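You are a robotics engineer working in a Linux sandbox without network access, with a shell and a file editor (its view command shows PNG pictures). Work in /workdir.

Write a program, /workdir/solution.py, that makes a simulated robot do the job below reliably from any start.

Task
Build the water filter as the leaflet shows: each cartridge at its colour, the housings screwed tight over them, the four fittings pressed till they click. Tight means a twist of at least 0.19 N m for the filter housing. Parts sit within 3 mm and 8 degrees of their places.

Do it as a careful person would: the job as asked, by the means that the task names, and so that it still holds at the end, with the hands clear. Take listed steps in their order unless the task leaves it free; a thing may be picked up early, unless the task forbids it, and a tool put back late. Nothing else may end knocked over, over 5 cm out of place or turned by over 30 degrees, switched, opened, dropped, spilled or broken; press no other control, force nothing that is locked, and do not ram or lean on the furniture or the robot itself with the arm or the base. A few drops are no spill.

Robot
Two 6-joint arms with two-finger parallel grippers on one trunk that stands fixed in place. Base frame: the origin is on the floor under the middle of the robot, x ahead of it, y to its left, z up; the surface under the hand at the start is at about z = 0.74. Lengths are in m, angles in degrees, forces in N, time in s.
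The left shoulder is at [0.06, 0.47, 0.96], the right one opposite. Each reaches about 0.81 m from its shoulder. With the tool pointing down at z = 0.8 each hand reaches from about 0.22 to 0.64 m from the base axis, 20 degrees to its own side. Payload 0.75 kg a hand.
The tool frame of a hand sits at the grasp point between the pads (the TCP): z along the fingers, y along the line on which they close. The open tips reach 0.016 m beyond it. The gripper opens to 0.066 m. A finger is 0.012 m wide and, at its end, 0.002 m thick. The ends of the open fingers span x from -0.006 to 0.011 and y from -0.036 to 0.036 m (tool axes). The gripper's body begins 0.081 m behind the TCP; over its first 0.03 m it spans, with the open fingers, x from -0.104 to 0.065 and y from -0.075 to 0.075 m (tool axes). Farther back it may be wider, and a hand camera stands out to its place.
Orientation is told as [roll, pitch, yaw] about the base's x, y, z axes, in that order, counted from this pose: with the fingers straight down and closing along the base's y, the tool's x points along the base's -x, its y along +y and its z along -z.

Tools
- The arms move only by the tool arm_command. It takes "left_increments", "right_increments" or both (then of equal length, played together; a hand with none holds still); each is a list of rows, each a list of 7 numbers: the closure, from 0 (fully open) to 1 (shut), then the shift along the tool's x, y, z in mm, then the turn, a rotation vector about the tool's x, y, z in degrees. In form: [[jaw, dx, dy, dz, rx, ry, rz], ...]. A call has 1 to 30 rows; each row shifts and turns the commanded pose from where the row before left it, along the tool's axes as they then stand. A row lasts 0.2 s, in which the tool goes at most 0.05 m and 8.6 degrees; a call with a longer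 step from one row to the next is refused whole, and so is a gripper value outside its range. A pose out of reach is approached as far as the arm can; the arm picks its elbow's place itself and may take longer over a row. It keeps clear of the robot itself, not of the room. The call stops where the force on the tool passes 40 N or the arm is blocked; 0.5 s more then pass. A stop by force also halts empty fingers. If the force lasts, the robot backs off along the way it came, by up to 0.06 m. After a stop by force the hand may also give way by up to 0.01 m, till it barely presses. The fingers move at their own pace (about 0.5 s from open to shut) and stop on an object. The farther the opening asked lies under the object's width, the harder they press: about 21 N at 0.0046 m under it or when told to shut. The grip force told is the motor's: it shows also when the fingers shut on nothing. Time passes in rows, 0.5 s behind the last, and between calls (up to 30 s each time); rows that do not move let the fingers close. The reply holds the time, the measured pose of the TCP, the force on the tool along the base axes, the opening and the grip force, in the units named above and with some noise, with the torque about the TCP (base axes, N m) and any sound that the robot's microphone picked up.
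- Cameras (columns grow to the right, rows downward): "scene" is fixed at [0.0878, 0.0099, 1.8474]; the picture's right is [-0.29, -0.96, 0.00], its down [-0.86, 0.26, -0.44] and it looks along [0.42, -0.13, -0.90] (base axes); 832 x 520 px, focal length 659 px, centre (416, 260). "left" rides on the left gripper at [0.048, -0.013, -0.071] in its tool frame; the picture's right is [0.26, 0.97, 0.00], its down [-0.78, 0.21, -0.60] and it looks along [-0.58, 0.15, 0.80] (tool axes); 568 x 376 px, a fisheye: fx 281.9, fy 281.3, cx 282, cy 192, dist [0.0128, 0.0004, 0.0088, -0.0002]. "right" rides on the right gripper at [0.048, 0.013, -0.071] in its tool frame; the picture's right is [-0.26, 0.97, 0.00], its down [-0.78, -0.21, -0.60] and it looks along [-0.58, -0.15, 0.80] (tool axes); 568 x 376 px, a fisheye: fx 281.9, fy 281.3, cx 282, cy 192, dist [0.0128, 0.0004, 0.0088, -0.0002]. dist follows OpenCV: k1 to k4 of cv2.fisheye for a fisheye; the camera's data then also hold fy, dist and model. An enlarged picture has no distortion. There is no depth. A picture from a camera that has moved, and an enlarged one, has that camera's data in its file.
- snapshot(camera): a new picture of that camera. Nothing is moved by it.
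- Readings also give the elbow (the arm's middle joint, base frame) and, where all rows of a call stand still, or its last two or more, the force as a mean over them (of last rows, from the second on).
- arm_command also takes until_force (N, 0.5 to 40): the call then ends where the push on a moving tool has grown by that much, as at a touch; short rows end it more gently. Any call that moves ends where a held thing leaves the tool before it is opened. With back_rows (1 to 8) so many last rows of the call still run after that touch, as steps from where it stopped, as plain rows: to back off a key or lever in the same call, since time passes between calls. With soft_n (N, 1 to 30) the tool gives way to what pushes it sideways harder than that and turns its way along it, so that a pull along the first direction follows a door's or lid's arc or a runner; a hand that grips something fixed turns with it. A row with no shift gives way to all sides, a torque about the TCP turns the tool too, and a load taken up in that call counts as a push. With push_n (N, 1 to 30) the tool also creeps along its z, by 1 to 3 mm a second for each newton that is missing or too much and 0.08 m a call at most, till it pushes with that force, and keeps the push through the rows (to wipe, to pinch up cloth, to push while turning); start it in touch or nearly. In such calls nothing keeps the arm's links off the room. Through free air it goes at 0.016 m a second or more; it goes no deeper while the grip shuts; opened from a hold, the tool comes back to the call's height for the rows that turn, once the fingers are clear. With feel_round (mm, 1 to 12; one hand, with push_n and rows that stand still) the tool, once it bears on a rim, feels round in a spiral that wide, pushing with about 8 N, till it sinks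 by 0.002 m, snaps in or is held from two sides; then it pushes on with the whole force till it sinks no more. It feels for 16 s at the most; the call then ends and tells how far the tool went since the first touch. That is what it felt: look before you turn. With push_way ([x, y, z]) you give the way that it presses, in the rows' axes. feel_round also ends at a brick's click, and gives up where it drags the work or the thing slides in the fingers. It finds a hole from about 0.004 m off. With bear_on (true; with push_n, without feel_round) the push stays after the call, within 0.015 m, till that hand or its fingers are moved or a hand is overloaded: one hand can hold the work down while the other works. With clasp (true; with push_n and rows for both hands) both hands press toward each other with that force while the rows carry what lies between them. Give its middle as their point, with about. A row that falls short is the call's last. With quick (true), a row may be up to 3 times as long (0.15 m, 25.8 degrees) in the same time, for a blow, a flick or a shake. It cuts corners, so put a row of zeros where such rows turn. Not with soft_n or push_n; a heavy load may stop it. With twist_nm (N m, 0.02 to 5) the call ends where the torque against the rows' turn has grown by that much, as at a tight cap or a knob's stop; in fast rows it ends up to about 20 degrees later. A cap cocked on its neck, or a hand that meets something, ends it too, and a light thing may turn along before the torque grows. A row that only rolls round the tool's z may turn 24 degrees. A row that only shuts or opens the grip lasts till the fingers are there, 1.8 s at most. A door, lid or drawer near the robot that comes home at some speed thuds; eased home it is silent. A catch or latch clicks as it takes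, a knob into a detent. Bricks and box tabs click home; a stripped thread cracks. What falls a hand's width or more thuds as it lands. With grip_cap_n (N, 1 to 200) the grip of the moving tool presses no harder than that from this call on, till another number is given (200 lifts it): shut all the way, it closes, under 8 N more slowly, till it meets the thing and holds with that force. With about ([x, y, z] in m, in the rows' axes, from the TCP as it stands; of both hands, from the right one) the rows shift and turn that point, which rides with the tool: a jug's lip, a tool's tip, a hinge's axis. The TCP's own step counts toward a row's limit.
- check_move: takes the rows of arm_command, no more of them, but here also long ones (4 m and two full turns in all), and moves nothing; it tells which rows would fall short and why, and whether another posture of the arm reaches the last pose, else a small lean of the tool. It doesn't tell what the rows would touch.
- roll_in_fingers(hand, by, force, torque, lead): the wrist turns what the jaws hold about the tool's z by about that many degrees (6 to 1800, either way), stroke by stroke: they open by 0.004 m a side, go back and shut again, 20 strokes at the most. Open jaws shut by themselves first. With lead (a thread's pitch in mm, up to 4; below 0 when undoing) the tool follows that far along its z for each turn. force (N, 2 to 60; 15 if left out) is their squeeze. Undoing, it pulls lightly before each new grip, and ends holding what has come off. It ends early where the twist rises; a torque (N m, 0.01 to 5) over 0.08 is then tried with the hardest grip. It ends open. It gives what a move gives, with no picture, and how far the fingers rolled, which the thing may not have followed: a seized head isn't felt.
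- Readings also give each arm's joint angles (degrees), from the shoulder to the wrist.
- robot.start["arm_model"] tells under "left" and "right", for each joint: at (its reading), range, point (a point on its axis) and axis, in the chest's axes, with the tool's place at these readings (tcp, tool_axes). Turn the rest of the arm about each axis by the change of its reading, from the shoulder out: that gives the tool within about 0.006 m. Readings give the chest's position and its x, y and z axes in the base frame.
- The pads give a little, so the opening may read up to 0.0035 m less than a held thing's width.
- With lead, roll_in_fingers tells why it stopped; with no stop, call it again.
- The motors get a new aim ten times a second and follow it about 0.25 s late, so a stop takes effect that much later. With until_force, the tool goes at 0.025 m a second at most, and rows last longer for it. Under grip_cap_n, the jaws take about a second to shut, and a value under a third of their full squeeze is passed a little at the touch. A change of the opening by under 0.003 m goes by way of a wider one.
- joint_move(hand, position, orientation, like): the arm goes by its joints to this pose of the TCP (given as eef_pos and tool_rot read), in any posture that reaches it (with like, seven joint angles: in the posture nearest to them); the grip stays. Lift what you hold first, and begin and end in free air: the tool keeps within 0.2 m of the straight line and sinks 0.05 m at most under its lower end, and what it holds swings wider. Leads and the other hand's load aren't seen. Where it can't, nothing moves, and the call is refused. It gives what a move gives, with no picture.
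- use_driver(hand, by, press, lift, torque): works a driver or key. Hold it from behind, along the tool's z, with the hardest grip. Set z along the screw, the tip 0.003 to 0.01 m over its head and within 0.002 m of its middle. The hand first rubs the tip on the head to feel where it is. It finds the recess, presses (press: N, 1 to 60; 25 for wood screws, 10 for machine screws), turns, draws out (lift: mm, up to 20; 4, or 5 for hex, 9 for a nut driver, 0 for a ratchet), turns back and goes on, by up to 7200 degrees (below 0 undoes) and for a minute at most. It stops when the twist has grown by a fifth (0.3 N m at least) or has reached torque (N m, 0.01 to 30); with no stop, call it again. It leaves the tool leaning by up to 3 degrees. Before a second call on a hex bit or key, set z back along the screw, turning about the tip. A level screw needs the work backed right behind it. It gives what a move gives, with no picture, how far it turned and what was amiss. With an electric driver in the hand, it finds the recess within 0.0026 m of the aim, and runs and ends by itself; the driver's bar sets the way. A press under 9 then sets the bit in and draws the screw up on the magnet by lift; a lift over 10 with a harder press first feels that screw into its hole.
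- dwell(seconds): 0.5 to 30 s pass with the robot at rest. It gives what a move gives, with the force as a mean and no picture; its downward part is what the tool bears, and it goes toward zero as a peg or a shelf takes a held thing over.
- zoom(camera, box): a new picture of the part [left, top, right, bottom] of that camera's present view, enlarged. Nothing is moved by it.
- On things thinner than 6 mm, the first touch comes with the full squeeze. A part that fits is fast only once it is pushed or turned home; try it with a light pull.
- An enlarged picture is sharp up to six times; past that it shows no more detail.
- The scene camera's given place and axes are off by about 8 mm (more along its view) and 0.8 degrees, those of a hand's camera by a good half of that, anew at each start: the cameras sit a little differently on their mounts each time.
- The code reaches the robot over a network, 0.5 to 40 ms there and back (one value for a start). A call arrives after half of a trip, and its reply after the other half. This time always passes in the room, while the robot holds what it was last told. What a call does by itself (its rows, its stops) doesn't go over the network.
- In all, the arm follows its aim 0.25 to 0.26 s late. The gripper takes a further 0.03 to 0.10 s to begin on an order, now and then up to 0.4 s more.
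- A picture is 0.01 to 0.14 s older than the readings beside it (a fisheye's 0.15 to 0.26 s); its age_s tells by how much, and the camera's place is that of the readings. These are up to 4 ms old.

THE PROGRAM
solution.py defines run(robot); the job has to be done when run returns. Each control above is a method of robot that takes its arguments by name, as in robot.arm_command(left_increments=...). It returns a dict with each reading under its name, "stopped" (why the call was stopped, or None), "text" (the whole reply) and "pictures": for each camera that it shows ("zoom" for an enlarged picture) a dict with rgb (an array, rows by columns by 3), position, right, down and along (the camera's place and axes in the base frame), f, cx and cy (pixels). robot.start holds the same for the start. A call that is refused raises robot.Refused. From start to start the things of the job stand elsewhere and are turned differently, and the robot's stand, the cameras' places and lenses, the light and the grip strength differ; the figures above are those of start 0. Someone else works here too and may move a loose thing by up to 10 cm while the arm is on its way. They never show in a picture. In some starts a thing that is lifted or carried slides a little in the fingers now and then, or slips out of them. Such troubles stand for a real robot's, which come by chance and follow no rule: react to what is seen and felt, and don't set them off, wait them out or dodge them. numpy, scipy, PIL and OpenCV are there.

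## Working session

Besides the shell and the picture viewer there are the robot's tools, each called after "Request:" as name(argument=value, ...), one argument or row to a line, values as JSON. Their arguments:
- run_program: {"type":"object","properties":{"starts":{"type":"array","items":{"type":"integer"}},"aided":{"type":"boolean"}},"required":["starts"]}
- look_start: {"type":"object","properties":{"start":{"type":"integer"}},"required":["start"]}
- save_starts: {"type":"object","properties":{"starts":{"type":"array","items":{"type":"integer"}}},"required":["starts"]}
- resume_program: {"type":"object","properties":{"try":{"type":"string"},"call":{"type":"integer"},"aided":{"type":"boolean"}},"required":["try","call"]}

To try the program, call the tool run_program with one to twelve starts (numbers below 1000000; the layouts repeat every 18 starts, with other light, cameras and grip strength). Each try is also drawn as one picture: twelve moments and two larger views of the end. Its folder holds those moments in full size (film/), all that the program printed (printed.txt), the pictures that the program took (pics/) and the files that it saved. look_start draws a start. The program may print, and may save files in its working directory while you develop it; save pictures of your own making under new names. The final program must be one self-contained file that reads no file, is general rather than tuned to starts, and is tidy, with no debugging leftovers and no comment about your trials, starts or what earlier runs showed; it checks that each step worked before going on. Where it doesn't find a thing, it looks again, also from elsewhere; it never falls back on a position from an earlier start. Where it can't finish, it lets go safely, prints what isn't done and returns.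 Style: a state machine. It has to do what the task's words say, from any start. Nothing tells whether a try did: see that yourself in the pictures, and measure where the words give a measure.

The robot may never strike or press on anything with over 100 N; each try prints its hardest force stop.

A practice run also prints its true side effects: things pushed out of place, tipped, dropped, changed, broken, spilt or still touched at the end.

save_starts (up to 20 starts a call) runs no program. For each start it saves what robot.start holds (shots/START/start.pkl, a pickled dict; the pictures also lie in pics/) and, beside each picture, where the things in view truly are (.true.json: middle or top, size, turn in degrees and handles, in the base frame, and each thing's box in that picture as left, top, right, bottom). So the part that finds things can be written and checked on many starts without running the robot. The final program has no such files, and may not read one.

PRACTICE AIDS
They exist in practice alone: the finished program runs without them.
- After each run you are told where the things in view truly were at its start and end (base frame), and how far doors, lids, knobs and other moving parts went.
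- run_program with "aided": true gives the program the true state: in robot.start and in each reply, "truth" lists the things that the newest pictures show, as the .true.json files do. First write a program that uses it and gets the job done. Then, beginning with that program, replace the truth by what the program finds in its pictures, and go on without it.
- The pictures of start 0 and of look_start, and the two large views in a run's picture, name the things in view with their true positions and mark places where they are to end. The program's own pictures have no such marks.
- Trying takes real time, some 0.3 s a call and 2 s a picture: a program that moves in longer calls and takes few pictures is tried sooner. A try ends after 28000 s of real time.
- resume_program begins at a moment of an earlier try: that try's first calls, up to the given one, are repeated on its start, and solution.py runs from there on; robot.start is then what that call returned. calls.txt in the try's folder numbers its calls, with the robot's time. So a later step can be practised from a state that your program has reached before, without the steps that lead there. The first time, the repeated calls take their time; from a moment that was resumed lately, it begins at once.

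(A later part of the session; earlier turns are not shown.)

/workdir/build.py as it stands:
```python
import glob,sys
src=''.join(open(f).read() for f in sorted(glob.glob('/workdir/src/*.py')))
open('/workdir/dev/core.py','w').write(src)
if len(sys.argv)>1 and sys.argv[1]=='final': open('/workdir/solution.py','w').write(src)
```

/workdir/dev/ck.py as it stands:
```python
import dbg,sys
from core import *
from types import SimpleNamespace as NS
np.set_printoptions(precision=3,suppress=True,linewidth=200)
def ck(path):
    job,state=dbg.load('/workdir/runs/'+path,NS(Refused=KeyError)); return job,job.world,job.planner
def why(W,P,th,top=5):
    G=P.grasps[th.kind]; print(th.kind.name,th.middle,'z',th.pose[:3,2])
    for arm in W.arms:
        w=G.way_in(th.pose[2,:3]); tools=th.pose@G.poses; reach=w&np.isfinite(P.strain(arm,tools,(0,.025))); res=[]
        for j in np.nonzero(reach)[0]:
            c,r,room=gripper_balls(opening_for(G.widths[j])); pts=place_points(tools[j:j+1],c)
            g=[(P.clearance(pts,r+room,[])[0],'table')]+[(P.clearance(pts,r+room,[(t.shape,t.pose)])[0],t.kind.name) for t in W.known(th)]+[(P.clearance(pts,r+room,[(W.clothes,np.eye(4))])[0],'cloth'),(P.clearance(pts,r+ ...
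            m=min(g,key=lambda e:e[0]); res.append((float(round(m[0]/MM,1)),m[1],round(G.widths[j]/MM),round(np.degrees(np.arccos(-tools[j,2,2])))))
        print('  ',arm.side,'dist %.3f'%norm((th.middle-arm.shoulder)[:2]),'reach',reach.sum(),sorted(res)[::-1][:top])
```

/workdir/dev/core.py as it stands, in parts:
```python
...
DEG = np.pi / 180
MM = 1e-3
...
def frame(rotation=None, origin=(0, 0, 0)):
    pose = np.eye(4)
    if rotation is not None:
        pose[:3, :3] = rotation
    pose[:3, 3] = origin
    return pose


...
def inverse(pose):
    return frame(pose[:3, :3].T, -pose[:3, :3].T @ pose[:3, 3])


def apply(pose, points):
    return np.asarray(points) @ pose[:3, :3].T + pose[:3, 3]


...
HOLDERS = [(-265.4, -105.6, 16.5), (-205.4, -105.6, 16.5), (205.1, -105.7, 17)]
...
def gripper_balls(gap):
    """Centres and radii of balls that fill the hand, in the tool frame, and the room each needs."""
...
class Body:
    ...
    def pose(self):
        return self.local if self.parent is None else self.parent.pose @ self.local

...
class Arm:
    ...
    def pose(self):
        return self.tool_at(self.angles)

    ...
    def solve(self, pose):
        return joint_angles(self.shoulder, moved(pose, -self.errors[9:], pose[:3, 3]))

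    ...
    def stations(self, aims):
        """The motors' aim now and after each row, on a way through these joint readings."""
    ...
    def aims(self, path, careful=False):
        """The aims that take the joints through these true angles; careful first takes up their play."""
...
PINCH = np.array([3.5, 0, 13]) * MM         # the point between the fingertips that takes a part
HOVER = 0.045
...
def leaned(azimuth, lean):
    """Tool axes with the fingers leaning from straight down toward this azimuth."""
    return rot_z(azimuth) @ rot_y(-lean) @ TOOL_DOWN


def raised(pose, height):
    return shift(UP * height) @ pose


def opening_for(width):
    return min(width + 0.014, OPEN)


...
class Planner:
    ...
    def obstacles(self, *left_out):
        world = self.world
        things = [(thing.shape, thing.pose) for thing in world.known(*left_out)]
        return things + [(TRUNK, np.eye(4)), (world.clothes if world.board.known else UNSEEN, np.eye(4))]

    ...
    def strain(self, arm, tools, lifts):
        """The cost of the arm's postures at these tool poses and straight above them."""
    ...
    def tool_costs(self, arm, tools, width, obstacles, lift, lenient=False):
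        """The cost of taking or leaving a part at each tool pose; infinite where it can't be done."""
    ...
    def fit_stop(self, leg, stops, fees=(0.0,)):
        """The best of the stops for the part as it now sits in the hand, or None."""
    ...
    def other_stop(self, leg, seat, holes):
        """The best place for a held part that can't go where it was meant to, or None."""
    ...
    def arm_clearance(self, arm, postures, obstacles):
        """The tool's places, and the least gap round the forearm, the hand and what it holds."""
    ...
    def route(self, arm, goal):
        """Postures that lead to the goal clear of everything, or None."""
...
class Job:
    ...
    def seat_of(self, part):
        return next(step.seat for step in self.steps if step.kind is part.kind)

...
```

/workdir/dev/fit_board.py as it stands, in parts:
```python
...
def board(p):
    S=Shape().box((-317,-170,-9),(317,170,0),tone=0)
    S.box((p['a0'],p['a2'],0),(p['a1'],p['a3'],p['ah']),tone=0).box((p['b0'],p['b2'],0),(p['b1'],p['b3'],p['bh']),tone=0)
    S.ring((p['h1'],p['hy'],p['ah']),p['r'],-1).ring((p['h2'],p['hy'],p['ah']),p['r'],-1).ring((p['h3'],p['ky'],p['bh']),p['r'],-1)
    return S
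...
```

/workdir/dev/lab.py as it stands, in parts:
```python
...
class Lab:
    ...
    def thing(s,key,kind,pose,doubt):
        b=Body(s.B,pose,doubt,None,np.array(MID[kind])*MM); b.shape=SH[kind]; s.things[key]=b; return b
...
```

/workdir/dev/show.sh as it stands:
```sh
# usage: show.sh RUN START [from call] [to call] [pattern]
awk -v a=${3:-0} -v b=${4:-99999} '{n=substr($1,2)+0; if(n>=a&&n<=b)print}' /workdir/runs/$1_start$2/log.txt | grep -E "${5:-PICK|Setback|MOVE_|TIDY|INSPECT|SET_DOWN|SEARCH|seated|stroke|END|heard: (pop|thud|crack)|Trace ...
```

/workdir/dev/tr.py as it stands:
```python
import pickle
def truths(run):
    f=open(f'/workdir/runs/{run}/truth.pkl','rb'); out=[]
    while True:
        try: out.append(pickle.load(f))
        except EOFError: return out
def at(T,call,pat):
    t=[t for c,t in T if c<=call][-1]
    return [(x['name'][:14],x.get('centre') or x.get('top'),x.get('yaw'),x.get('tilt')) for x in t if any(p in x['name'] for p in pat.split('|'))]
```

```bash
cd /workdir/dev; cat > t33.py <<'E'
from ck import *
import builtins; p=builtins.print
job,W,P=ck('023_start63/ck701.pkl'); M=job.mover
move=(job.homes[W.board]-W.board.pose)[:3,3]*(1,1,0); p(move,W.board.pose[:3,3],apply(W.board.pose,np.array(HOLDERS)*MM))
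for arm,grips in zip(W.arms,(M.SQUARE_BLOCK,M.LONG_BLOCK)):
    for place,width,az in grips:
        axes = np.array([leaned(az * DEG, lean * DEG) for lean in (0, -15, 15, -30, 30, -45, 45)])
        tools=W.board.pose@np.array([frame(turn, np.array(place) * MM - turn @ PINCH) for turn in axes])
        c,r,room=gripper_balls(opening_for(width*MM))
        p(arm.side,place,az,P.tool_costs(arm,tools,width*MM,P.obstacles(),HOVER).round(1),P.tool_costs(arm,tools,width*MM,P.obstacles(),HOVER,True).round(1),P.strain(arm,tools,(0,HOVER)).round(1))
E
python3 t33.py; cd ..; W=170 sh dev/show.sh 023 50 125 185 "PICK|see#|took|lower|grip|Setback|SET_|RELEASE|heard|ease"
```

```text
[ 0.105 -0.002  0.   ] [ 0.363 -0.115  0.748] [[ 0.257  0.151  0.765]
 [ 0.257  0.091  0.765]
 [ 0.258 -0.32   0.764]]
right (205.2, -105.5, 8) 0 [inf inf inf inf inf inf inf] [inf inf inf inf inf inf inf] [0.1 0.4 0.1 0.3 0.5 0.4 1.1]
right (205.2, -105.5, 8) 90 [inf 0.3 inf 0.3 inf inf inf] [inf 0.1 inf 0.2 inf inf inf] [0.  0.  1.1 0.  1.  0.  inf]
right (205.2, -105.5, 8) 180 [inf inf inf inf inf inf inf] [inf inf inf inf inf inf inf] [0.1 0.1 0.5 0.1 0.4 0.1 inf]
right (205.2, -105.5, 8) 270 [0.4 inf 0.7 inf 1.3 inf inf] [0.2 inf 0.5 inf 1.2 inf inf] [0.1 1.1 0.4 0.8 1.1 inf inf]
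left (-274, -105.3, 8) 0 [inf inf inf inf inf inf inf] [0.9 inf 1.2 inf inf inf inf] [0.  0.  0.3 0.  0.6 0.  1.1]
left (-274, -105.3, 8) 180 [inf inf inf inf inf inf inf] [1.  inf 1.1 inf inf inf inf] [0.1 0.4 0.2 0.5 0.5 0.5 0.7]
left (-255, -105.3, 8) 0 [inf inf inf inf inf inf inf] [0.9 inf 1.1 inf inf inf inf] [0.  0.  0.2 0.  0.7 0.  0.9]
left (-255, -105.3, 8) 180 [inf inf inf inf inf inf inf] [1.  inf 1.2 inf inf inf inf] [0.1 0.3 0.3 0.6 0.5 0.6 0.6]
left (-235, -105.3, 8) 0 [inf inf inf inf inf inf inf] [0.9 inf 1.  inf inf inf inf] [0.  0.  0.1 0.  0.8 0.1 0.7]
left (-235, -105.3, 8) 180 [inf inf inf inf inf inf inf] [1.  inf 1.2 inf inf inf inf] [0.1 0.2 0.3 0.7 0.6 0.7 0.6]
left (-216, -105.3, 8) 0 [inf inf inf inf inf inf inf] [0.9 inf 1.  inf inf inf inf] [0.  0.  0.1 0.  0.8 0.3 0.7]
left (-216, -105.3, 8) 180 [inf inf inf inf inf inf inf] [1.  inf 1.2 inf inf inf inf] [0.1 0.2 0.3 0.8 0.6 0.8 0.6]
left (-197, -105.3, 8) 0 [inf inf inf inf inf inf inf] [0.9 inf 0.9 inf inf inf inf] [0.  0.  0.1 0.  0.8 0.8 0.7]
left (-197, -105.3, 8) 180 [inf inf inf inf inf inf inf] [1.  inf 1.2 inf inf inf inf] [0.1 0.1 0.4 0.8 0.6 0.8 0.7]
[126 t226] see#57 filter base True sup 0.84 n 181 st 1.6 [ 0.8 -1.3 0.2] [-0.1 -0.1 -0. ]
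[126 t226] see#58 carbon cartridge True sup 0.77 n 398 st 4.2 [-0.5 1.2 -3.3] [ 1.2 -0.1 -0.3]
[126 t226] see#59 carbon cartridge True sup 0.77 n 403 st 0.8 [-0.3 1. -3.5] [ 0.9 -0.7 -0.2]
[126 t226] took carbon cartridge [-0.5 1.2 -3.2 1.2 -0.1 -0.3]
[128 t228] see#60 filter base True sup 0.86 n 185 st 0.7 [ 0.3 -0.3 -0.1] [-0. -0. -0.]
[128 t228] see#61 carbon cartridge True sup 0.78 n 407 st 0.6 [-0.1 0. -0.2] [-0.4 -0.4 0. ]
[128 t228] see#62 carbon cartridge True sup 0.79 n 398 st 0.4 [ 0.3 -0.3 -0.4] [0.1 0.1 0. ]
[128 t228] took carbon cartridge [-0. 0. -0.2 -0.4 -0.4 0. ]
[130 t230] see#63 filter base True sup 0.86 n 240 st 0.9 [-0.3 0.2 -0.2] [-0. -0. -0.]
[130 t230] see#64 carbon cartridge True sup 0.79 n 395 st 0.6 [-0.2 0.3 0.2] [-0.2 0.1 -0. ]
[130 t230] see#65 carbon cartridge True sup 0.79 n 395 st 0.4 [-0.3 0.4 0.2] [-0.2 0. -0. ]
[130 t230] took carbon cartridge [-0.2 0.3 0.2 -0.2 0.1 -0. ]
[134 t236] lower carbon cartridge -> 1.5 aside [0. 0.] off [ 0.1 -0.5 1.5] sight [ 0.4 -0.4 -0.8]
[136 t238] grip 0.0528 gap 0.0529 0.1 F [0.5, -0.6, 1.5]
[138 t240] see#66 filter base True sup 0.84 n 251 st 1.0 [ 0.5 -0.3 0.1] [-0.1 -0.1 -0. ]
[138 t240] see#67 carbon cartridge True sup 0.78 n 386 st 2.6 [-1.5 2.2 0.9] [ 0.3 -0.1 0. ]
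[138 t240] see#68 carbon cartridge True sup 0.75 n 383 st 0.6 [-1.7 2.4 1. ] [ 1.2 0.6 -0. ]
[138 t240] took carbon cartridge [-1.4 2.1 0.8 0.3 -0.1 0. ]
[139 t240] PICK fine cartridge left w39 12>12 table c2.2
[141 t244] see#69 fine cartridge True sup 0.80 n 336 st 2.4 [-0. 1.9 -0.5] [0.3 0.1 0. ]
[141 t244] see#70 fine cartridge True sup 0.80 n 336 st 1.3 [-0. 1.9 -0.5] [ 0.3 0.1 -0. ]
[141 t244] took fine cartridge [-0.7 1.2 -0.2 0.2 0.1 0. ]
[143 t246] see#71 fine cartridge True sup 0.81 n 336 st 0.9 [-0.1 0.1 -0.4] [ 0. -0. -0.]
[145 t249] grip 0 gap 0.0376 25.8 F [-4.5, 2.8, 3.7]
[147 t251] see#72 fine cartridge True sup 0.81 n 496 st 1.0 [ 1. -0.2 -0.8] [-0.3 -0.8 0. ]
[149 t254] see#73 fine cartridge True sup 0.85 n 489 st 0.3 [ 0.1 0. -0.2] [ 0.1 -0. 0. ]
[150 t256] lower fine cartridge -> 13.2 aside [0. 0.] off [12.9 -9.5 13.3] sight [ 0.4 -0.2 -0.9]
[150 t256] RELEASE 
[152 t258] grip 0.0528 gap 0.0523 0.1 F [-0.4, 0.1, 2.6]
[154 t260] see#74 fine cartridge False sup 0.11 n 349 st 2.1 [ 0.7 -0.6 0.2] [-5.2 2.7 -0.3]
[154 t260] see#75 fine cartridge False sup 0.18 n 337 st 3.1 [15.7 6.5 4.5] [ 2.2 -3. 0.2]
[154 t260] Setback: the fine cartridge is not where it was.
[161 t265] see#76 fine cartridge True sup 0.98 n 196 st 2.5 [-1.8 2.1 2.3] [ 0. -0.5 4.6]
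[162 t265] PICK fine cartridge left w39 31>58 filter base c2.4
[166 t276] see#77 fine cartridge True sup 0.85 n 330 st 1.9 [ 1.3 -0.4 0.9] [-0.3 0.8 0.2]
[168 t278] see#78 fine cartridge True sup 0.85 n 326 st 1.5 [ 0.7 0.2 -0.1] [-0.1 0. 0.1]
[173 t284] grip 0 gap 0.0378 25.9 F [6.1, -1.1, 7.2]
[175 t286] see#79 fine cartridge True sup 0.87 n 533 st 1.2 [ 0.2 -0.6 -1.1] [-0. -0.5 1.4]
[175 t286] Setback: the fine cartridge can't be put there as it is held.
[175 t286] SET_DOWN 
[178 t298] see#80 fine cartridge True sup 0.88 n 516 st 2.1 [ 0.7 -0.9 0.1] [ 0.8 -1. 0.6]
[179 t301] lower fine cartridge -> 13.8 aside [0. 0.] off [ 7.8 -9.1 13.9] sight [-0.1 -0.4 -0.9]
[179 t301] RELEASE 
[181 t303] grip 0.0528 gap 0.0534 0.1 F [1.1, 0.7, 2.5]
[183 t304] see#81 fine cartridge False sup 0.19 n 323 st 2.8 [-2.1 0.4 -1.5] [-5.6 -1.2 0.1]
[183 t304] see#82 fine cartridge False sup 0.29 n 280 st 5.1 [ 16. 11.3 -15.1] [-6.8 5.4 -0.7]
[183 t304] Setback: the fine cartridge is not where it was.
```

```bash
cd /workdir; W=190 sh dev/show.sh 023 50 147 153 . | grep -v see#;  W=190 sh dev/show.sh 023 50 176 181 . | grep -v see#; W=190 sh dev/show.sh 023 50 196 222 . | grep -v "see#"| head -30; cd dev; python3 - <<'E'
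from tr import *
T=truths('023_start50')
for c in (147,149,150,154,161,178,183,206): print(c,at(T,c,'fine'))
E
```

```text
[147 t251] PUT 
[148 t254] go left [-49 14 115 1 41 -4] err [ 3. -1.9 -2.1] [ 0.2 0.4 -0. ]
[150 t256] line z 0.8317 err [ 9.8 -6.6 16.1] [-1.9 -2.1 -0.1] F [3.3, 1.8, 27.3]
[150 t256] lower fine cartridge -> 13.2 aside [0. 0.] off [12.9 -9.5 13.3] sight [ 0.4 -0.2 -0.9]
[150 t256] RELEASE 
[151 t257] push [-0. -0. -1.5] F [2.0, -0.9, 15.6] [-220.1 -122.7 -19.6]
[152 t258] grip 0.0528 gap 0.0523 0.1 F [-0.4, 0.1, 2.6]
[153 t260] line z 0.8888 err [ 0.4 -0.2 -2.3] [ 0.1 0.2 -0.1] F [0.2, -0.7, -4.5]
[177 t298] go left [-25 20 134 -97 49 -30] err [ 1.7 -1.4 -0.1] [-0.2 0.2 -0.1]
[179 t301] line z 0.8194 err [ 6.7 -6.2 16.3] [-2.2 -0.7 0.7] F [-7.1, 3.3, 23.1]
[179 t301] lower fine cartridge -> 13.8 aside [0. 0.] off [ 7.8 -9.1 13.9] sight [-0.1 -0.4 -0.9]
[179 t301] RELEASE 
[180 t302] push [-0. -0. -1.5] F [0.6, 0.9, 8.4] [-220.4 -129.4 -18.5]
[181 t303] grip 0.0528 gap 0.0534 0.1 F [1.1, 0.7, 2.5]
[196 t323] line z 0.7996 err [-0.8 0.4 -1. ] [-0.1 0.1 0.1] F [1.3, -1.4, 1.6]
[198 t325] line z 0.7814 err [ 2.2 -1.5 1.8] [-0.3 -0.5 0.1] F [0.5, -0.7, 2.2]
[199 t326] line z 0.7814 err [-0.4 -0.3 -1.5] [-0. 0.1 0.1] F [0.1, 0.2, 1.1]
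[200 t327] line z 0.7814 err [-1.6 1.5 -1.7] [ 0.3 0.4 -0. ] F [2.0, -0.6, -2.8]
[201 t329] grip 0 gap 0.0374 26.3 F [4.2, -2.2, 0.1]
[202 t330] line z 0.825 err [ 0.3 1.2 -1.1] [0.3 0.1 0. ] F [-0.8, 0.1, -5.1]
[203 t330] PUT 
[204 t336] go left [-63 64 31 44 42 125] err [-4.4 0.3 -2.1] [0.1 0.2 0. ]
[205 t336] Setback: the fine cartridge can't be put there as it is held.
[205 t336] CHOOSE 
[205 t336] SET_DOWN 
[206 t339] !! stopped in row 4 (left hand): the force on the tool passed its limit at 40 N (the readings are from after the 
[206 t339] Setback: the arm was stopped on its way.
[206 t339] CHOOSE 
[206 t339] SET_DOWN 
[209 t352] go left [-25 20 134 -96 49 -30] err [-1.5 1.4 -1.6] [ 0.3 0.5 -0.1]
[210 t352] took fine cartridge [ -0.7 -3.8 7.3 -14.2 1.7 -2.1]
[211 t354] line z 0.847 err [-0.5 -0.1 -1. ] [-0. 0.1 0.2] F [2.0, -0.2, -4.6]
[212 t356] line z 0.8176 err [ 2.2 -5.2 15.5] [-2. -0.2 0.8] F [-7.5, 4.6, 22.6]
[212 t356] lower fine cartridge -> 12.9 aside [0. 0.] off [ 2.7 -7.6 12.9] sight [-0.1 -0.2 -1. ]
[212 t356] RELEASE 
[213 t357] push [-0. -0. -1.5] F [1.1, 0.6, 9.3] [-223.4 -134.8 -19. ]
[214 t358] grip 0.0528 gap 0.0522 0.1 F [0.5, -1.0, 2.2]
[215 t360] line z 0.8755 err [-0.3 0.4 -0.7] [ 0.4 0.3 -0.2] F [-0.7, -0.1, -4.5]
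[216 t360] took fine cartridge [-2.5 -4.4 4. -3.9 4.7 3. ]
[216 t360] CHOOSE 
[217 t360] PICK fine cartridge right w39 36>43 filter base c0.3
[218 t365] go left [ 72 -18 102 0 96 0] err [ 0.9 -0.8 0.4] [-0.1 -0.1 0.1]
[221 t376] go right [67 50 51 -1 44 4] err [-2.3 -0.6 -1.9] [-0.5 0.1 0.1]
[222 t376] Setback: the fine cartridge is not where it was.
147 [('fine cartridge', [0.579, 0.166, 0.838], -144.0, 0)]
149 [('fine cartridge', [0.338, 0.158, 0.814], -157.0, 1)]
150 [('fine cartridge', [0.343, 0.155, 0.811], -154.0, 6)]
154 [('fine cartridge', [0.408, 0.157, 0.769], -90.0, 90)]
161 [('fine cartridge', [0.408, 0.157, 0.769], -90.0, 90)]
178 [('fine cartridge', [0.338, 0.157, 0.815], 112.0, 1)]
183 [('fine cartridge', [0.401, 0.153, 0.769], 90.0, 90)]
206 [('fine cartridge', [0.476, -0.128, 0.855], 74.0, 8)]
```

```bash
cd /workdir; grep -n "^\[20[4-6] " runs/023_start50/log.txt | cut -c1-260; cd dev; cat > t34.py <<'E'
from ck import *
from tr import *
import builtins; p=builtins.print
T=truths('023_start50')
for c in (203,205,206,209): p(c,at(T,c,'base|cartridge'))
job,W,P=ck('023_start50/ck205.pkl'); leg=job.leg; arm=leg.arm
p('angles',arm.angles/DEG,arm.pose[:3,3],leg.thing.pose[:3,3],leg.stop.pose[:3,3])
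stop=P.other_stop(leg,job.seat_of(leg.thing),True); stop=P.fit_stop(leg,[stop]); tool=raised(stop.pose,.022)@inverse(leg.thing.local); q=arm.solve(tool); p(q/DEG)
path=P.route(arm,q); p(np.array(path)/DEG)
nodes=[arm.angles]+path; ob=P.obstacles(leg.thing)
for a,b in zip(nodes,nodes[1:]):
    pl,g=P.arm_clearance(arm,np.linspace(a,b,8),ob); p(g/MM,pl[[0,-1]])
st=arm.stations(arm.aims(path)); p(np.array(st[:6])/DEG, arm.aim/DEG, arm.aim_known)
job,W,P=ck('023_start50/ck206.pkl'); arm=job.leg.arm; p(arm.angles/DEG,arm.pose[:3,3],arm.force)
E
python3 t34.py
```

```text
251:[204 t336]    go left [-63  64  31  44  42 125] err [-4.4  0.3 -2.1] [0.1 0.2 0. ]
252:[205 t336]     see#87 filter base True sup 0.90 n 152 st 2.5 [ 1.2 -1.7  0.7] [-0.3 -0.1  0.2]
253:[205 t336]     see#88 fine cartridge True sup 0.82 n 398 st 1.1 [ 0.4 -0.6 -0.1] [-0.8 -0.3 -0.3]
254:[205 t336] Setback: the fine cartridge can't be put there as it is held.
255:[205 t336] CHOOSE 
256:[205 t336] SET_DOWN 
257:[206 t339]   !! stopped in row 4 (left hand): the force on the tool passed its limit at 40 N (the readings are from after the 
258:[206 t339] Setback: the arm was stopped on its way.
259:[206 t339] CHOOSE 
260:[206 t339] SET_DOWN 
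203 [('filter base', [0.469, -0.069, 0.778], -90.0, 0), ('sediment cartr', [0.493, 0.017, 0.838], -34.0, 0), ('carbon cartrid', [0.493, -0.069, 0.838], -45.0, 0), ('fine cartridge', [0.401, 0.155, 0.812], 91.0, 90)]
205 [('filter base', [0.469, -0.069, 0.778], -90.0, 0), ('sediment cartr', [0.493, 0.017, 0.838], -34.0, 0), ('carbon cartrid', [0.493, -0.069, 0.838], -45.0, 0), ('fine cartridge', [0.488, -0.155, 0.87], 79.0, 1)]
206 [('filter base', [0.469, -0.069, 0.778], -90.0, 0), ('sediment cartr', [0.493, 0.017, 0.838], -34.0, 0), ('carbon cartrid', [0.493, -0.069, 0.838], -45.0, 0), ('fine cartridge', [0.476, -0.128, 0.855], 74.0, 8)]
209 [('filter base', [0.469, -0.069, 0.778], -90.0, 0), ('sediment cartr', [0.493, 0.017, 0.838], -34.0, 0), ('carbon cartrid', [0.493, -0.069, 0.838], -45.0, 0), ('fine cartridge', [0.333, 0.155, 0.82], 13.0, 14)]
angles [-63.195  63.691  32.159  44.8    41.486 123.899] [ 0.475 -0.143  0.902] [ 0.486 -0.15   0.828] [ 0.491 -0.15   0.793]
[-25.16   19.981 133.629 -96.437  49.304 -30.244]
[[-63.195  19.643  78.699  46.885  39.75  121.153]
 [-25.16   12.336 133.249 -89.479  48.888 -40.852]
 [-25.16   19.981 133.629 -96.437  49.304 -30.244]]
[22.551 30.    30.    30.    30.    30.    30.    30.   ] [[ 0.476 -0.143  0.902]
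 [ 0.412 -0.018  1.072]]
[30. 30. 30. 30. 30. 30. 30. 30.] [[ 0.412 -0.018  1.072]
 [ 0.328  0.178  0.885]]
[30.    30.    30.    29.752 24.037 18.28  12.483  6.645] [[0.328 0.178 0.885]
 [0.328 0.178 0.845]]
[[-62.997  63.38   29.955  41.364  38.725 126.004]
 [-63.018  55.596  38.074  41.896  38.359 125.303]
 [-63.038  47.811  46.193  42.428  37.994 124.602]
 [-63.059  40.027  54.312  42.96   37.628 123.901]
 [-63.08   32.242  62.431  43.492  37.263 123.201]
 [-63.1    24.458  70.55   44.024  36.897 122.5  ]] [-62.997  63.38   29.955  41.364  38.725 126.004] True
[-63.455  56.429  47.258  45.42   41.118 123.348] [ 0.458 -0.114  0.881] [-3.4  6.7  0.9]
```

```bash
cd /workdir; ls; cat solution.py; cd dev; ls; wc -l src/*.py; cat build.py
```

```text
build.py
dev
mont.py
pics
runs
shots
solution.py
src
start0
import sys; sys.path.insert(0,'/workdir/dev'); import dbg
def run(robot): dbg.main(robot)
__pycache__
all.sh
c0.lab
cal.pkl
cal0.lab
ck.py
colours.py
core.py
crops.py
data.py
dbg.py
diag.py
e30.py
ed.py
exp1.py
fake.py
fit_base.py
fit_board.py
fit_cal.py
fit_finger.py
fit_fric.py
fit_k.py
fit_kin.py
fit_kin2.py
fit_parts.py
grip0.lab
h0.lab
k1.lab
k2.lab
kin.py
lab.py
log.txt
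plan.py
replay.py
s1.lab
shapefit.py
show.sh
src_020
src_022
src_023
t1.py
t10.py
t11.py
t12.py
t13.py
t14.py
t2.py
t20.py
t21.py
t22.py
t23.py
t24.py
t25.py
t26.py
t27.py
t28.py
t29.py
t3.py
t30.py
t31.py
t32.py
t33.py
t34.py
t4.py
t5.py
t6.py
t7.py
t8.py
t9.py
top.py
tr.py
w0.pkl
w1.pkl
w10.pkl
w11.pkl
w12.pkl
w13.pkl
w14.pkl
w15.pkl
w16.pkl
w17.pkl
w2.pkl
w3.pkl
w4.pkl
w5.pkl
w6.pkl
w7.pkl
w8.pkl
w9.pklwc: 'src/*.py': No such file or directory
cat: build.py: No such file or directory
```

```bash
cd /workdir/dev; cat src/j_job.py
```

```text
cat: src/j_job.py: No such file or directory
```

```bash
cd /workdir/dev; cat src/h_plan.py src/h_slide.py
```

```text
cat: src/h_plan.py: No such file or directory
cat: src/h_slide.py: No such file or directory
```

```bash
cd /workdir; wc -l src/*.py; cat build.py; cat dev/ed.py; cat src/j_job.py
```

```text
   137 src/a_geometry.py
   131 src/b_shape.py
   253 src/c_vision.py
   120 src/d_parts.py
    94 src/e_belief.py
   283 src/f_arm.py
   411 src/g_world.py
   477 src/h_plan.py
   148 src/h_slide.py
   393 src/i_skills.py
   344 src/j_job.py
  2791 total
import glob,sys
src=''.join(open(f).read() for f in sorted(glob.glob('/workdir/src/*.py')))
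open('/workdir/dev/core.py','w').write(src)
if len(sys.argv)>1 and sys.argv[1]=='final': open('/workdir/solution.py','w').write(src)
def edit(p,*pairs):
    p='/workdir/'+p; s=open(p).read()
    for a,b in pairs:
        assert s.count(a)==1,(p,a,s.count(a))
        s=s.replace(a,b)
    open(p,'w').write(s)
def between(p,a,b,new):
    p='/workdir/'+p; s=open(p).read(); i=s.index(a); j=s.index(b,i) if b else len(s)
    open(p,'w').write(s[:i]+new+s[j:])


# ----------------------------------------------------------------------------- state machine

HOME = 0.035                # so near to where they stood the board and the base are to end


@dataclass(eq=False)
class Step:
    """One thing to be done; steps of one stage may be taken in any order."""
    stage: int
    kind: Kind
    seat: Seat
    thing: Thing = None     # the part, once it sits in this place
    turned: float = 0.0     # how far a housing has been screwed on
    firm: bool = False      # whether the twist ended the last stroke
    proofs: int = 0         # fresh grips in a row that could hardly turn it
    done: bool = False


class Job:
    """Each state is a method that returns the next state, or None at the end."""

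    PATIENCE = 14           # setbacks and legs that one step may take

    def __init__(self, robot):
        self.world = World(robot)
        self.planner = Planner(self.world)
        self.mover = Mover(self.world, self.planner)
        self.skills = Skills(self.world, self.planner)
        self.steps = [Step(0, kind, seat) for kind, seat in CARTRIDGE_SEATS.items()]
        self.steps += [Step(1, HOUSING, seat) for seat in HOUSING_SEATS]
        self.steps += [Step(2 + number, kind, seat) for number, (kind, seat) in enumerate(FITTING_SEATS.items())]
        self.step = self.leg = self.slide = self.stroke = None
        self.efforts, self.inspections, self.ready = 0, 0, False
        self.put_aside, self.slid, self.searched, self.hidden = [], [], [], []
        self.homes = {}         # where the board and the base stood at first

    def run(self, state):
        while state is not None:
            try:
                state = state()
            except (Setback, self.world.robot.Refused) as trouble:
                print(f"Setback: {trouble}.")
                self.efforts += 1
                state = self.choose if self.efforts < self.PATIENCE + 6 else self.report

    def holding(self):
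        return self.leg is not None and self.leg.arm.held is not None

    def loose(self, kind=None):
        return [part for part in self.world.parts if part.parent is None and kind in (None, part.kind)]

    def missing(self):
        """The loose parts to look for; one that a search has failed to find can wait till its turn."""
        kinds = [step.kind for step in self.due()] if self.ready else []
        return [part for part in self.loose() if not part.known and (part.kind in kinds or part not in self.hidden)]

    def seat_of(self, part):
        return next(step.seat for step in self.steps if step.kind is part.kind)

    def strayed(self):
        return any(gap_between(home, thing.pose)[0] > HOME for thing, home in self.homes.items())

    def due(self):
        """The steps that may be taken now; of the housings, the farthest comes first."""
        left = [step for step in self.steps if not step.done]
        due = [step for step in left if step.thing is not None] or [step for step in left if step.stage == left[0].stage]
        if due and due[0].kind is HOUSING:
            places = [apply(self.world.base.pose, step.seat.pose[:3, 3]) for step in due]
            return [due[np.argmax([norm(place - self.skills.nearest_arm(place).shoulder) for place in places])]]
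        return due

    # -- finding things

    def look_round(self):
        """Clears the view and finds everything whose place isn't known."""
        world = self.world
        for arm in world.arms:
            self.skills.park(arm)
        world.survey()
        if not (world.base.known and world.board.known):
            raise Setback("the base or its board is not to be seen")
        return self.search if self.missing() and not self.holding() else self.choose

    def search(self):
        """Looks with the hand cameras, in one more place, for parts that the scene camera doesn't show."""
        world, missing = self.world, self.missing()
        spots = [apply(world.board.pose, (x, y, 0)) for x in (-0.38, -0.19, 0, 0.19, 0.38) for y in (-0.14, 0.02, 0.18)]
        left = [number for number in range(len(spots)) if number not in self.searched]
        if not missing:
            self.searched = []
            return self.plan
        if not left:
            self.searched, self.hidden = [], missing
            self.efforts += 3
            raise Setback(f"the {missing[0].kind.name} is not to be found")
        self.searched.append(min(left, key=lambda number: norm(spots[number] - missing[0].middle)))
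        spot = spots[self.searched[-1]]
        arm = self.skills.aim_camera(spot, 0.24)
        if arm is not None:
            view = arm.look(cube(spot, 0.15))
            for part in missing:
                world.find(view, part, spot)
        return self.search

    # -- deciding

    def choose(self):
        """Checks that things still are where they were."""
        world = self.world
        if self.holding():
            self.skills.check_hold(self.leg)
            self.leg.failures += 1
            if self.leg.failures > 2 or self.efforts >= self.PATIENCE:
                return self.set_down
            return self.put if world.base.known else self.look_round
        if self.efforts >= self.PATIENCE or (world.base.known and not self.due()):
            return self.inspect
        if world.base.known:
            world.refresh()
        return self.plan if world.base.known and world.board.known and not self.missing() else self.look_round

    def plan(self):
        """Plans the next leg of the job."""
        due = self.due()
        if not due:
            return self.choose
        if not self.ready:
            return self.make_room
        if due[0].thing is not None:
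            self.step = due[0]
            return self.screw
        choices = [(step, part) for step in due for part in self.loose(step.kind) if part.known]
        legs = [(leg, step) for step, part in choices for leg in [self.best_leg(part, step.seat)] if leg is not None]
        if legs:
            self.leg, self.step = min(legs, key=lambda entry: entry[0].cost)
            return self.pick
        step, part = choices[self.efforts % len(choices)]
        if self.efforts % 2 and self.neighbour_aside(part, part.middle, apply(self.world.base.pose, step.seat.pose[:3, 3])):
            return self.pick
        self.ready = self.efforts != 4
        self.skills.study(part)
        raise Setback(f"no way to take the {part.kind.name}")

    def best_leg(self, part, seat):
        """A cartridge that lies may be stood up on either end."""
        leg = self.planner.next_leg(part, seat)
        if part.kind in CARTRIDGE_SEATS and part.pose[2, 2] < 0.7:
            flip = frame(UPSIDE_DOWN, 2 * part.pivot)
            part.local = part.local @ flip
            other = self.planner.next_leg(part, seat)
            if other is not None and (leg is None or other.cost < leg.cost):
                return other
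            part.local = part.local @ flip
        return leg

    def aside(self, part, keep_out, move):
        """Plans to put a part out of the way, three times at the most; returns whether there is such a leg."""
        if self.put_aside.count(part) > 2:
            return False
        self.put_aside.append(part)
        self.leg = self.planner.leg_aside(part, self.seat_of(part), keep_out, move)
        if self.leg is None and self.put_aside.count(part) == 1:
            self.skills.study(part)
            return self.aside(part, keep_out, move)
        return self.leg is not None

    def neighbour_aside(self, spared, *places):
        """Plans to take the nearest other loose part away from these places."""
        keep_out = [Shape().lathe([(0, 100), (200, 100)], np.append(place[:2], TABLE) / MM) for place in places]
        near = [(part.distance(np.array(places)).min(), part) for part in self.loose() if part.known and part is not spared]
        return any(self.aside(part, keep_out, np.zeros(3)) for gap, part in sorted(near, key=lambda entry: entry[0]) if gap < 0.11)

    def make_room(self):
        """Before the work: the base within easy reach, and the small parts clear of it."""
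        world = self.world
        self.skills.call(self.skills.nearest_arm(world.base.middle))
        self.homes = self.homes or {thing: thing.pose for thing in (world.board, world.base)}
        fixed = [part for part in world.parts if self.put_aside.count(part) > 2]
        self.slide = self.mover.nearer(fixed) if self.slid.count(world.board) < 2 and self.efforts < 10 else None
        if self.slide is None and world.base not in self.slid and self.efforts < 12:
            self.slide = self.mover.handier(inverse(self.homes[world.board]) @ self.homes[world.base], fixed)
        if self.slide and self.slide.blockers:
            return self.pick if self.aside(self.slide.blockers[0], self.mover.spaces(self.slide), self.slide.move) else self.make_room
        if self.slide:
            return self.move_work
        for part in self.loose() if self.efforts < 10 else []:
            if part.known and part.kind in FITTING_SEATS and self.planner.is_crowded(part, np.zeros(3)) and self.aside(part, [], np.zeros(3)):
                return self.pick
        self.ready, self.efforts = True, 5 * any(step.done for step in self.steps)
        return self.choose

    # -- acting

    def move_work(self):
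        self.skills.slide(self.slide)
        self.slid.append(self.slide.thing)
        return self.look_round

    def pick(self):
        self.skills.pick(self.leg)
        return self.put

    def put(self):
        self.leg.arm.clicked = False
        self.skills.put(self.leg)
        return self.seat if self.leg.stop.support is self.world.base else self.release

    def set_down(self):
        """Puts down a part that can't go where it was meant to."""
        leg = self.leg
        stop = self.planner.other_stop(leg, self.seat_of(leg.thing), leg.failures < 6)
        if stop is not None and leg.failures < 12:
            leg.stop = stop
            self.skills.put(leg)
        return self.release

    def release(self):
        """Leaves a part at a stop on its way."""
        leg = self.leg
        self.efforts += 1
        self.skills.leave(leg)
        leg.thing.pass_to(None)
        leg.thing.loosen(spread(1 * MM, tilt=3 * DEG))
        self.skills.see_loose(leg.arm, leg.thing)
        return self.choose

    def seat(self):
        """Leaves a part on the base, a fitting pressed home, and checks how it sits."""
        leg, step, part = self.leg, self.step, self.leg.thing
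        if step.kind in FITTING_SEATS:
            self.skills.press(leg)
        self.skills.leave(leg)
        step.thing = part
        try:
            seen = self.skills.see_seated(leg.arm, part)
        except Setback:
            seen = None
        if not self.sits_well(step, seen) or (step.kind in FITTING_SEATS and not leg.arm.clicked):
            step.thing = None
            part.pass_to(None)
            raise Setback(f"the {part.kind.name} does not sit in its place")
        part.put(step.seat.pose, spread(0.5 * MM, tilt=0.5 * DEG), self.world.base)
        if step.kind is not HOUSING:
            step.done, self.efforts = True, 0
        return self.choose

    @staticmethod
    def sits_well(step, seen):
        miss = inverse(step.seat.pose) @ step.thing.local
        offset = np.abs(apply(miss, step.thing.pivot) - step.thing.pivot)
        turned = not step.kind.round and abs(heading(miss[:3, 0])) > 6.5 * DEG
        near = offset.max() < (10 if step.kind is HOUSING else 6.5) * MM
        return seen is not False and near and miss[2, 2] > np.cos(8 * DEG) and not turned

    def screw(self):
        """Brings a hand to a housing that stands on its thread."""
        place = self.step.seat.place
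        inside = [step.thing for step in self.steps if step.seat.place == place]
        self.stroke = self.planner.best_stroke(self.world.base.pose, place, self.planner.obstacles(*inside))
        if self.stroke is None or self.stroke.first - self.stroke.last < 60 * DEG:
            if self.neighbour_aside(None, self.step.thing.middle):
                return self.pick
        if self.stroke is None:
            raise Setback("no room to turn the housing")
        self.skills.span(self.stroke)
        return self.turn

    def turn(self):
        """One stroke.  The housing is tight once fresh grips can hardly turn it, or turn the base along."""
        step, base = self.step, self.world.base
        before, leaning = base.pose, self.stroke.lean > 0
        angle, step.firm = self.skills.turn(self.stroke, None if step.firm else LOOSE_THREAD - step.turned)
        along = max(heading((inverse(base.pose) @ before)[:3, 0]), 0)
        step.turned += max(angle - along, 5 * DEG)
        dragged = along > 3.5 * DEG and step.turned > WHOLE_THREAD
        step.proofs = step.proofs + 1 if dragged or (step.firm and angle < 22 * DEG) else 0
        step.firm = step.firm or dragged
        tight = step.proofs > leaning + leaning * (step.turned < WHOLE_THREAD) + 3 * (step.turned < LOOSE_THREAD)
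        if not tight and step.turned < 2 * LOOSE_THREAD:
            return self.turn
        self.skills.let_go(self.stroke.arm, OPEN)
        if not tight:
            step.thing.pass_to(None)
            step.thing, step.turned, step.firm, step.proofs = None, 0.0, False, 0
            self.efforts += 3
            raise Setback("a housing does not get tight")
        step.thing.local = raised(step.seat.pose, -5.8 * MM)
        step.done, self.efforts = True, 0
        return self.choose

    # -- ending

    def inspect(self):
        """Checks that the fittings still sit in their places; one that doesn't is done again."""
        world, skills = self.world, self.skills
        for arm in world.arms:
            skills.park(arm)
        if self.due() or self.inspections == 2:
            return self.tidy
        self.inspections += 1
        view = world.close_up(np.vstack([step.thing.points for step in self.steps]))
        skills.find_again(view, world.base)
        for step in self.steps:
            if step.kind in FITTING_SEATS and world.is_there(view, step.thing) is False:
                arm = skills.aim_camera(step.thing.middle, 0.13 + step.thing.radius)
                seen = None if arm is None else skills.see_seated(arm, step.thing)
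                if not self.sits_well(step, seen):
                    step.thing.pass_to(None)
                    step.thing, step.done = None, False
                    raise Setback(f"the {step.kind.name} has left its place")
        return self.tidy

    def tidy(self):
        """Slides the board back to where it stood, and takes the hands away."""
        world = self.world
        for arm in world.arms:
            self.skills.park(arm)
        if not self.homes or not world.base.known:
            return self.report
        if not world.board.known or not world.track(world.close_up(world.board.points), world.board, NUDGED):
            world.find(world.overview(), world.board)
        move = (self.homes[world.board] - world.board.pose)[:3, 3] * (1, 1, 0)
        needed = world.board.known and self.strayed() and norm(move) > 0.012 and len(self.slid) < 6
        self.slide = self.mover.shift_board(move, world.parts) if needed else None
        if self.slide is None:
            return self.report
        self.skills.slide(self.slide)
        self.slid.append(world.board)
        return self.tidy

    def report(self):
        if self.holding():
            self.skills.let_go(self.leg.arm, self.leg.width)
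        left = [step.kind.name for step in self.steps if not step.done]
        if any(gap_between(home, thing.pose)[0] > 0.045 for thing, home in self.homes.items()):
            left.append("putting the board and the base back")
        print(f"Not done: {', '.join(left)}." if left else "The filter is built.")


def run(robot):
    job = Job(robot)
    job.run(job.look_round)
```

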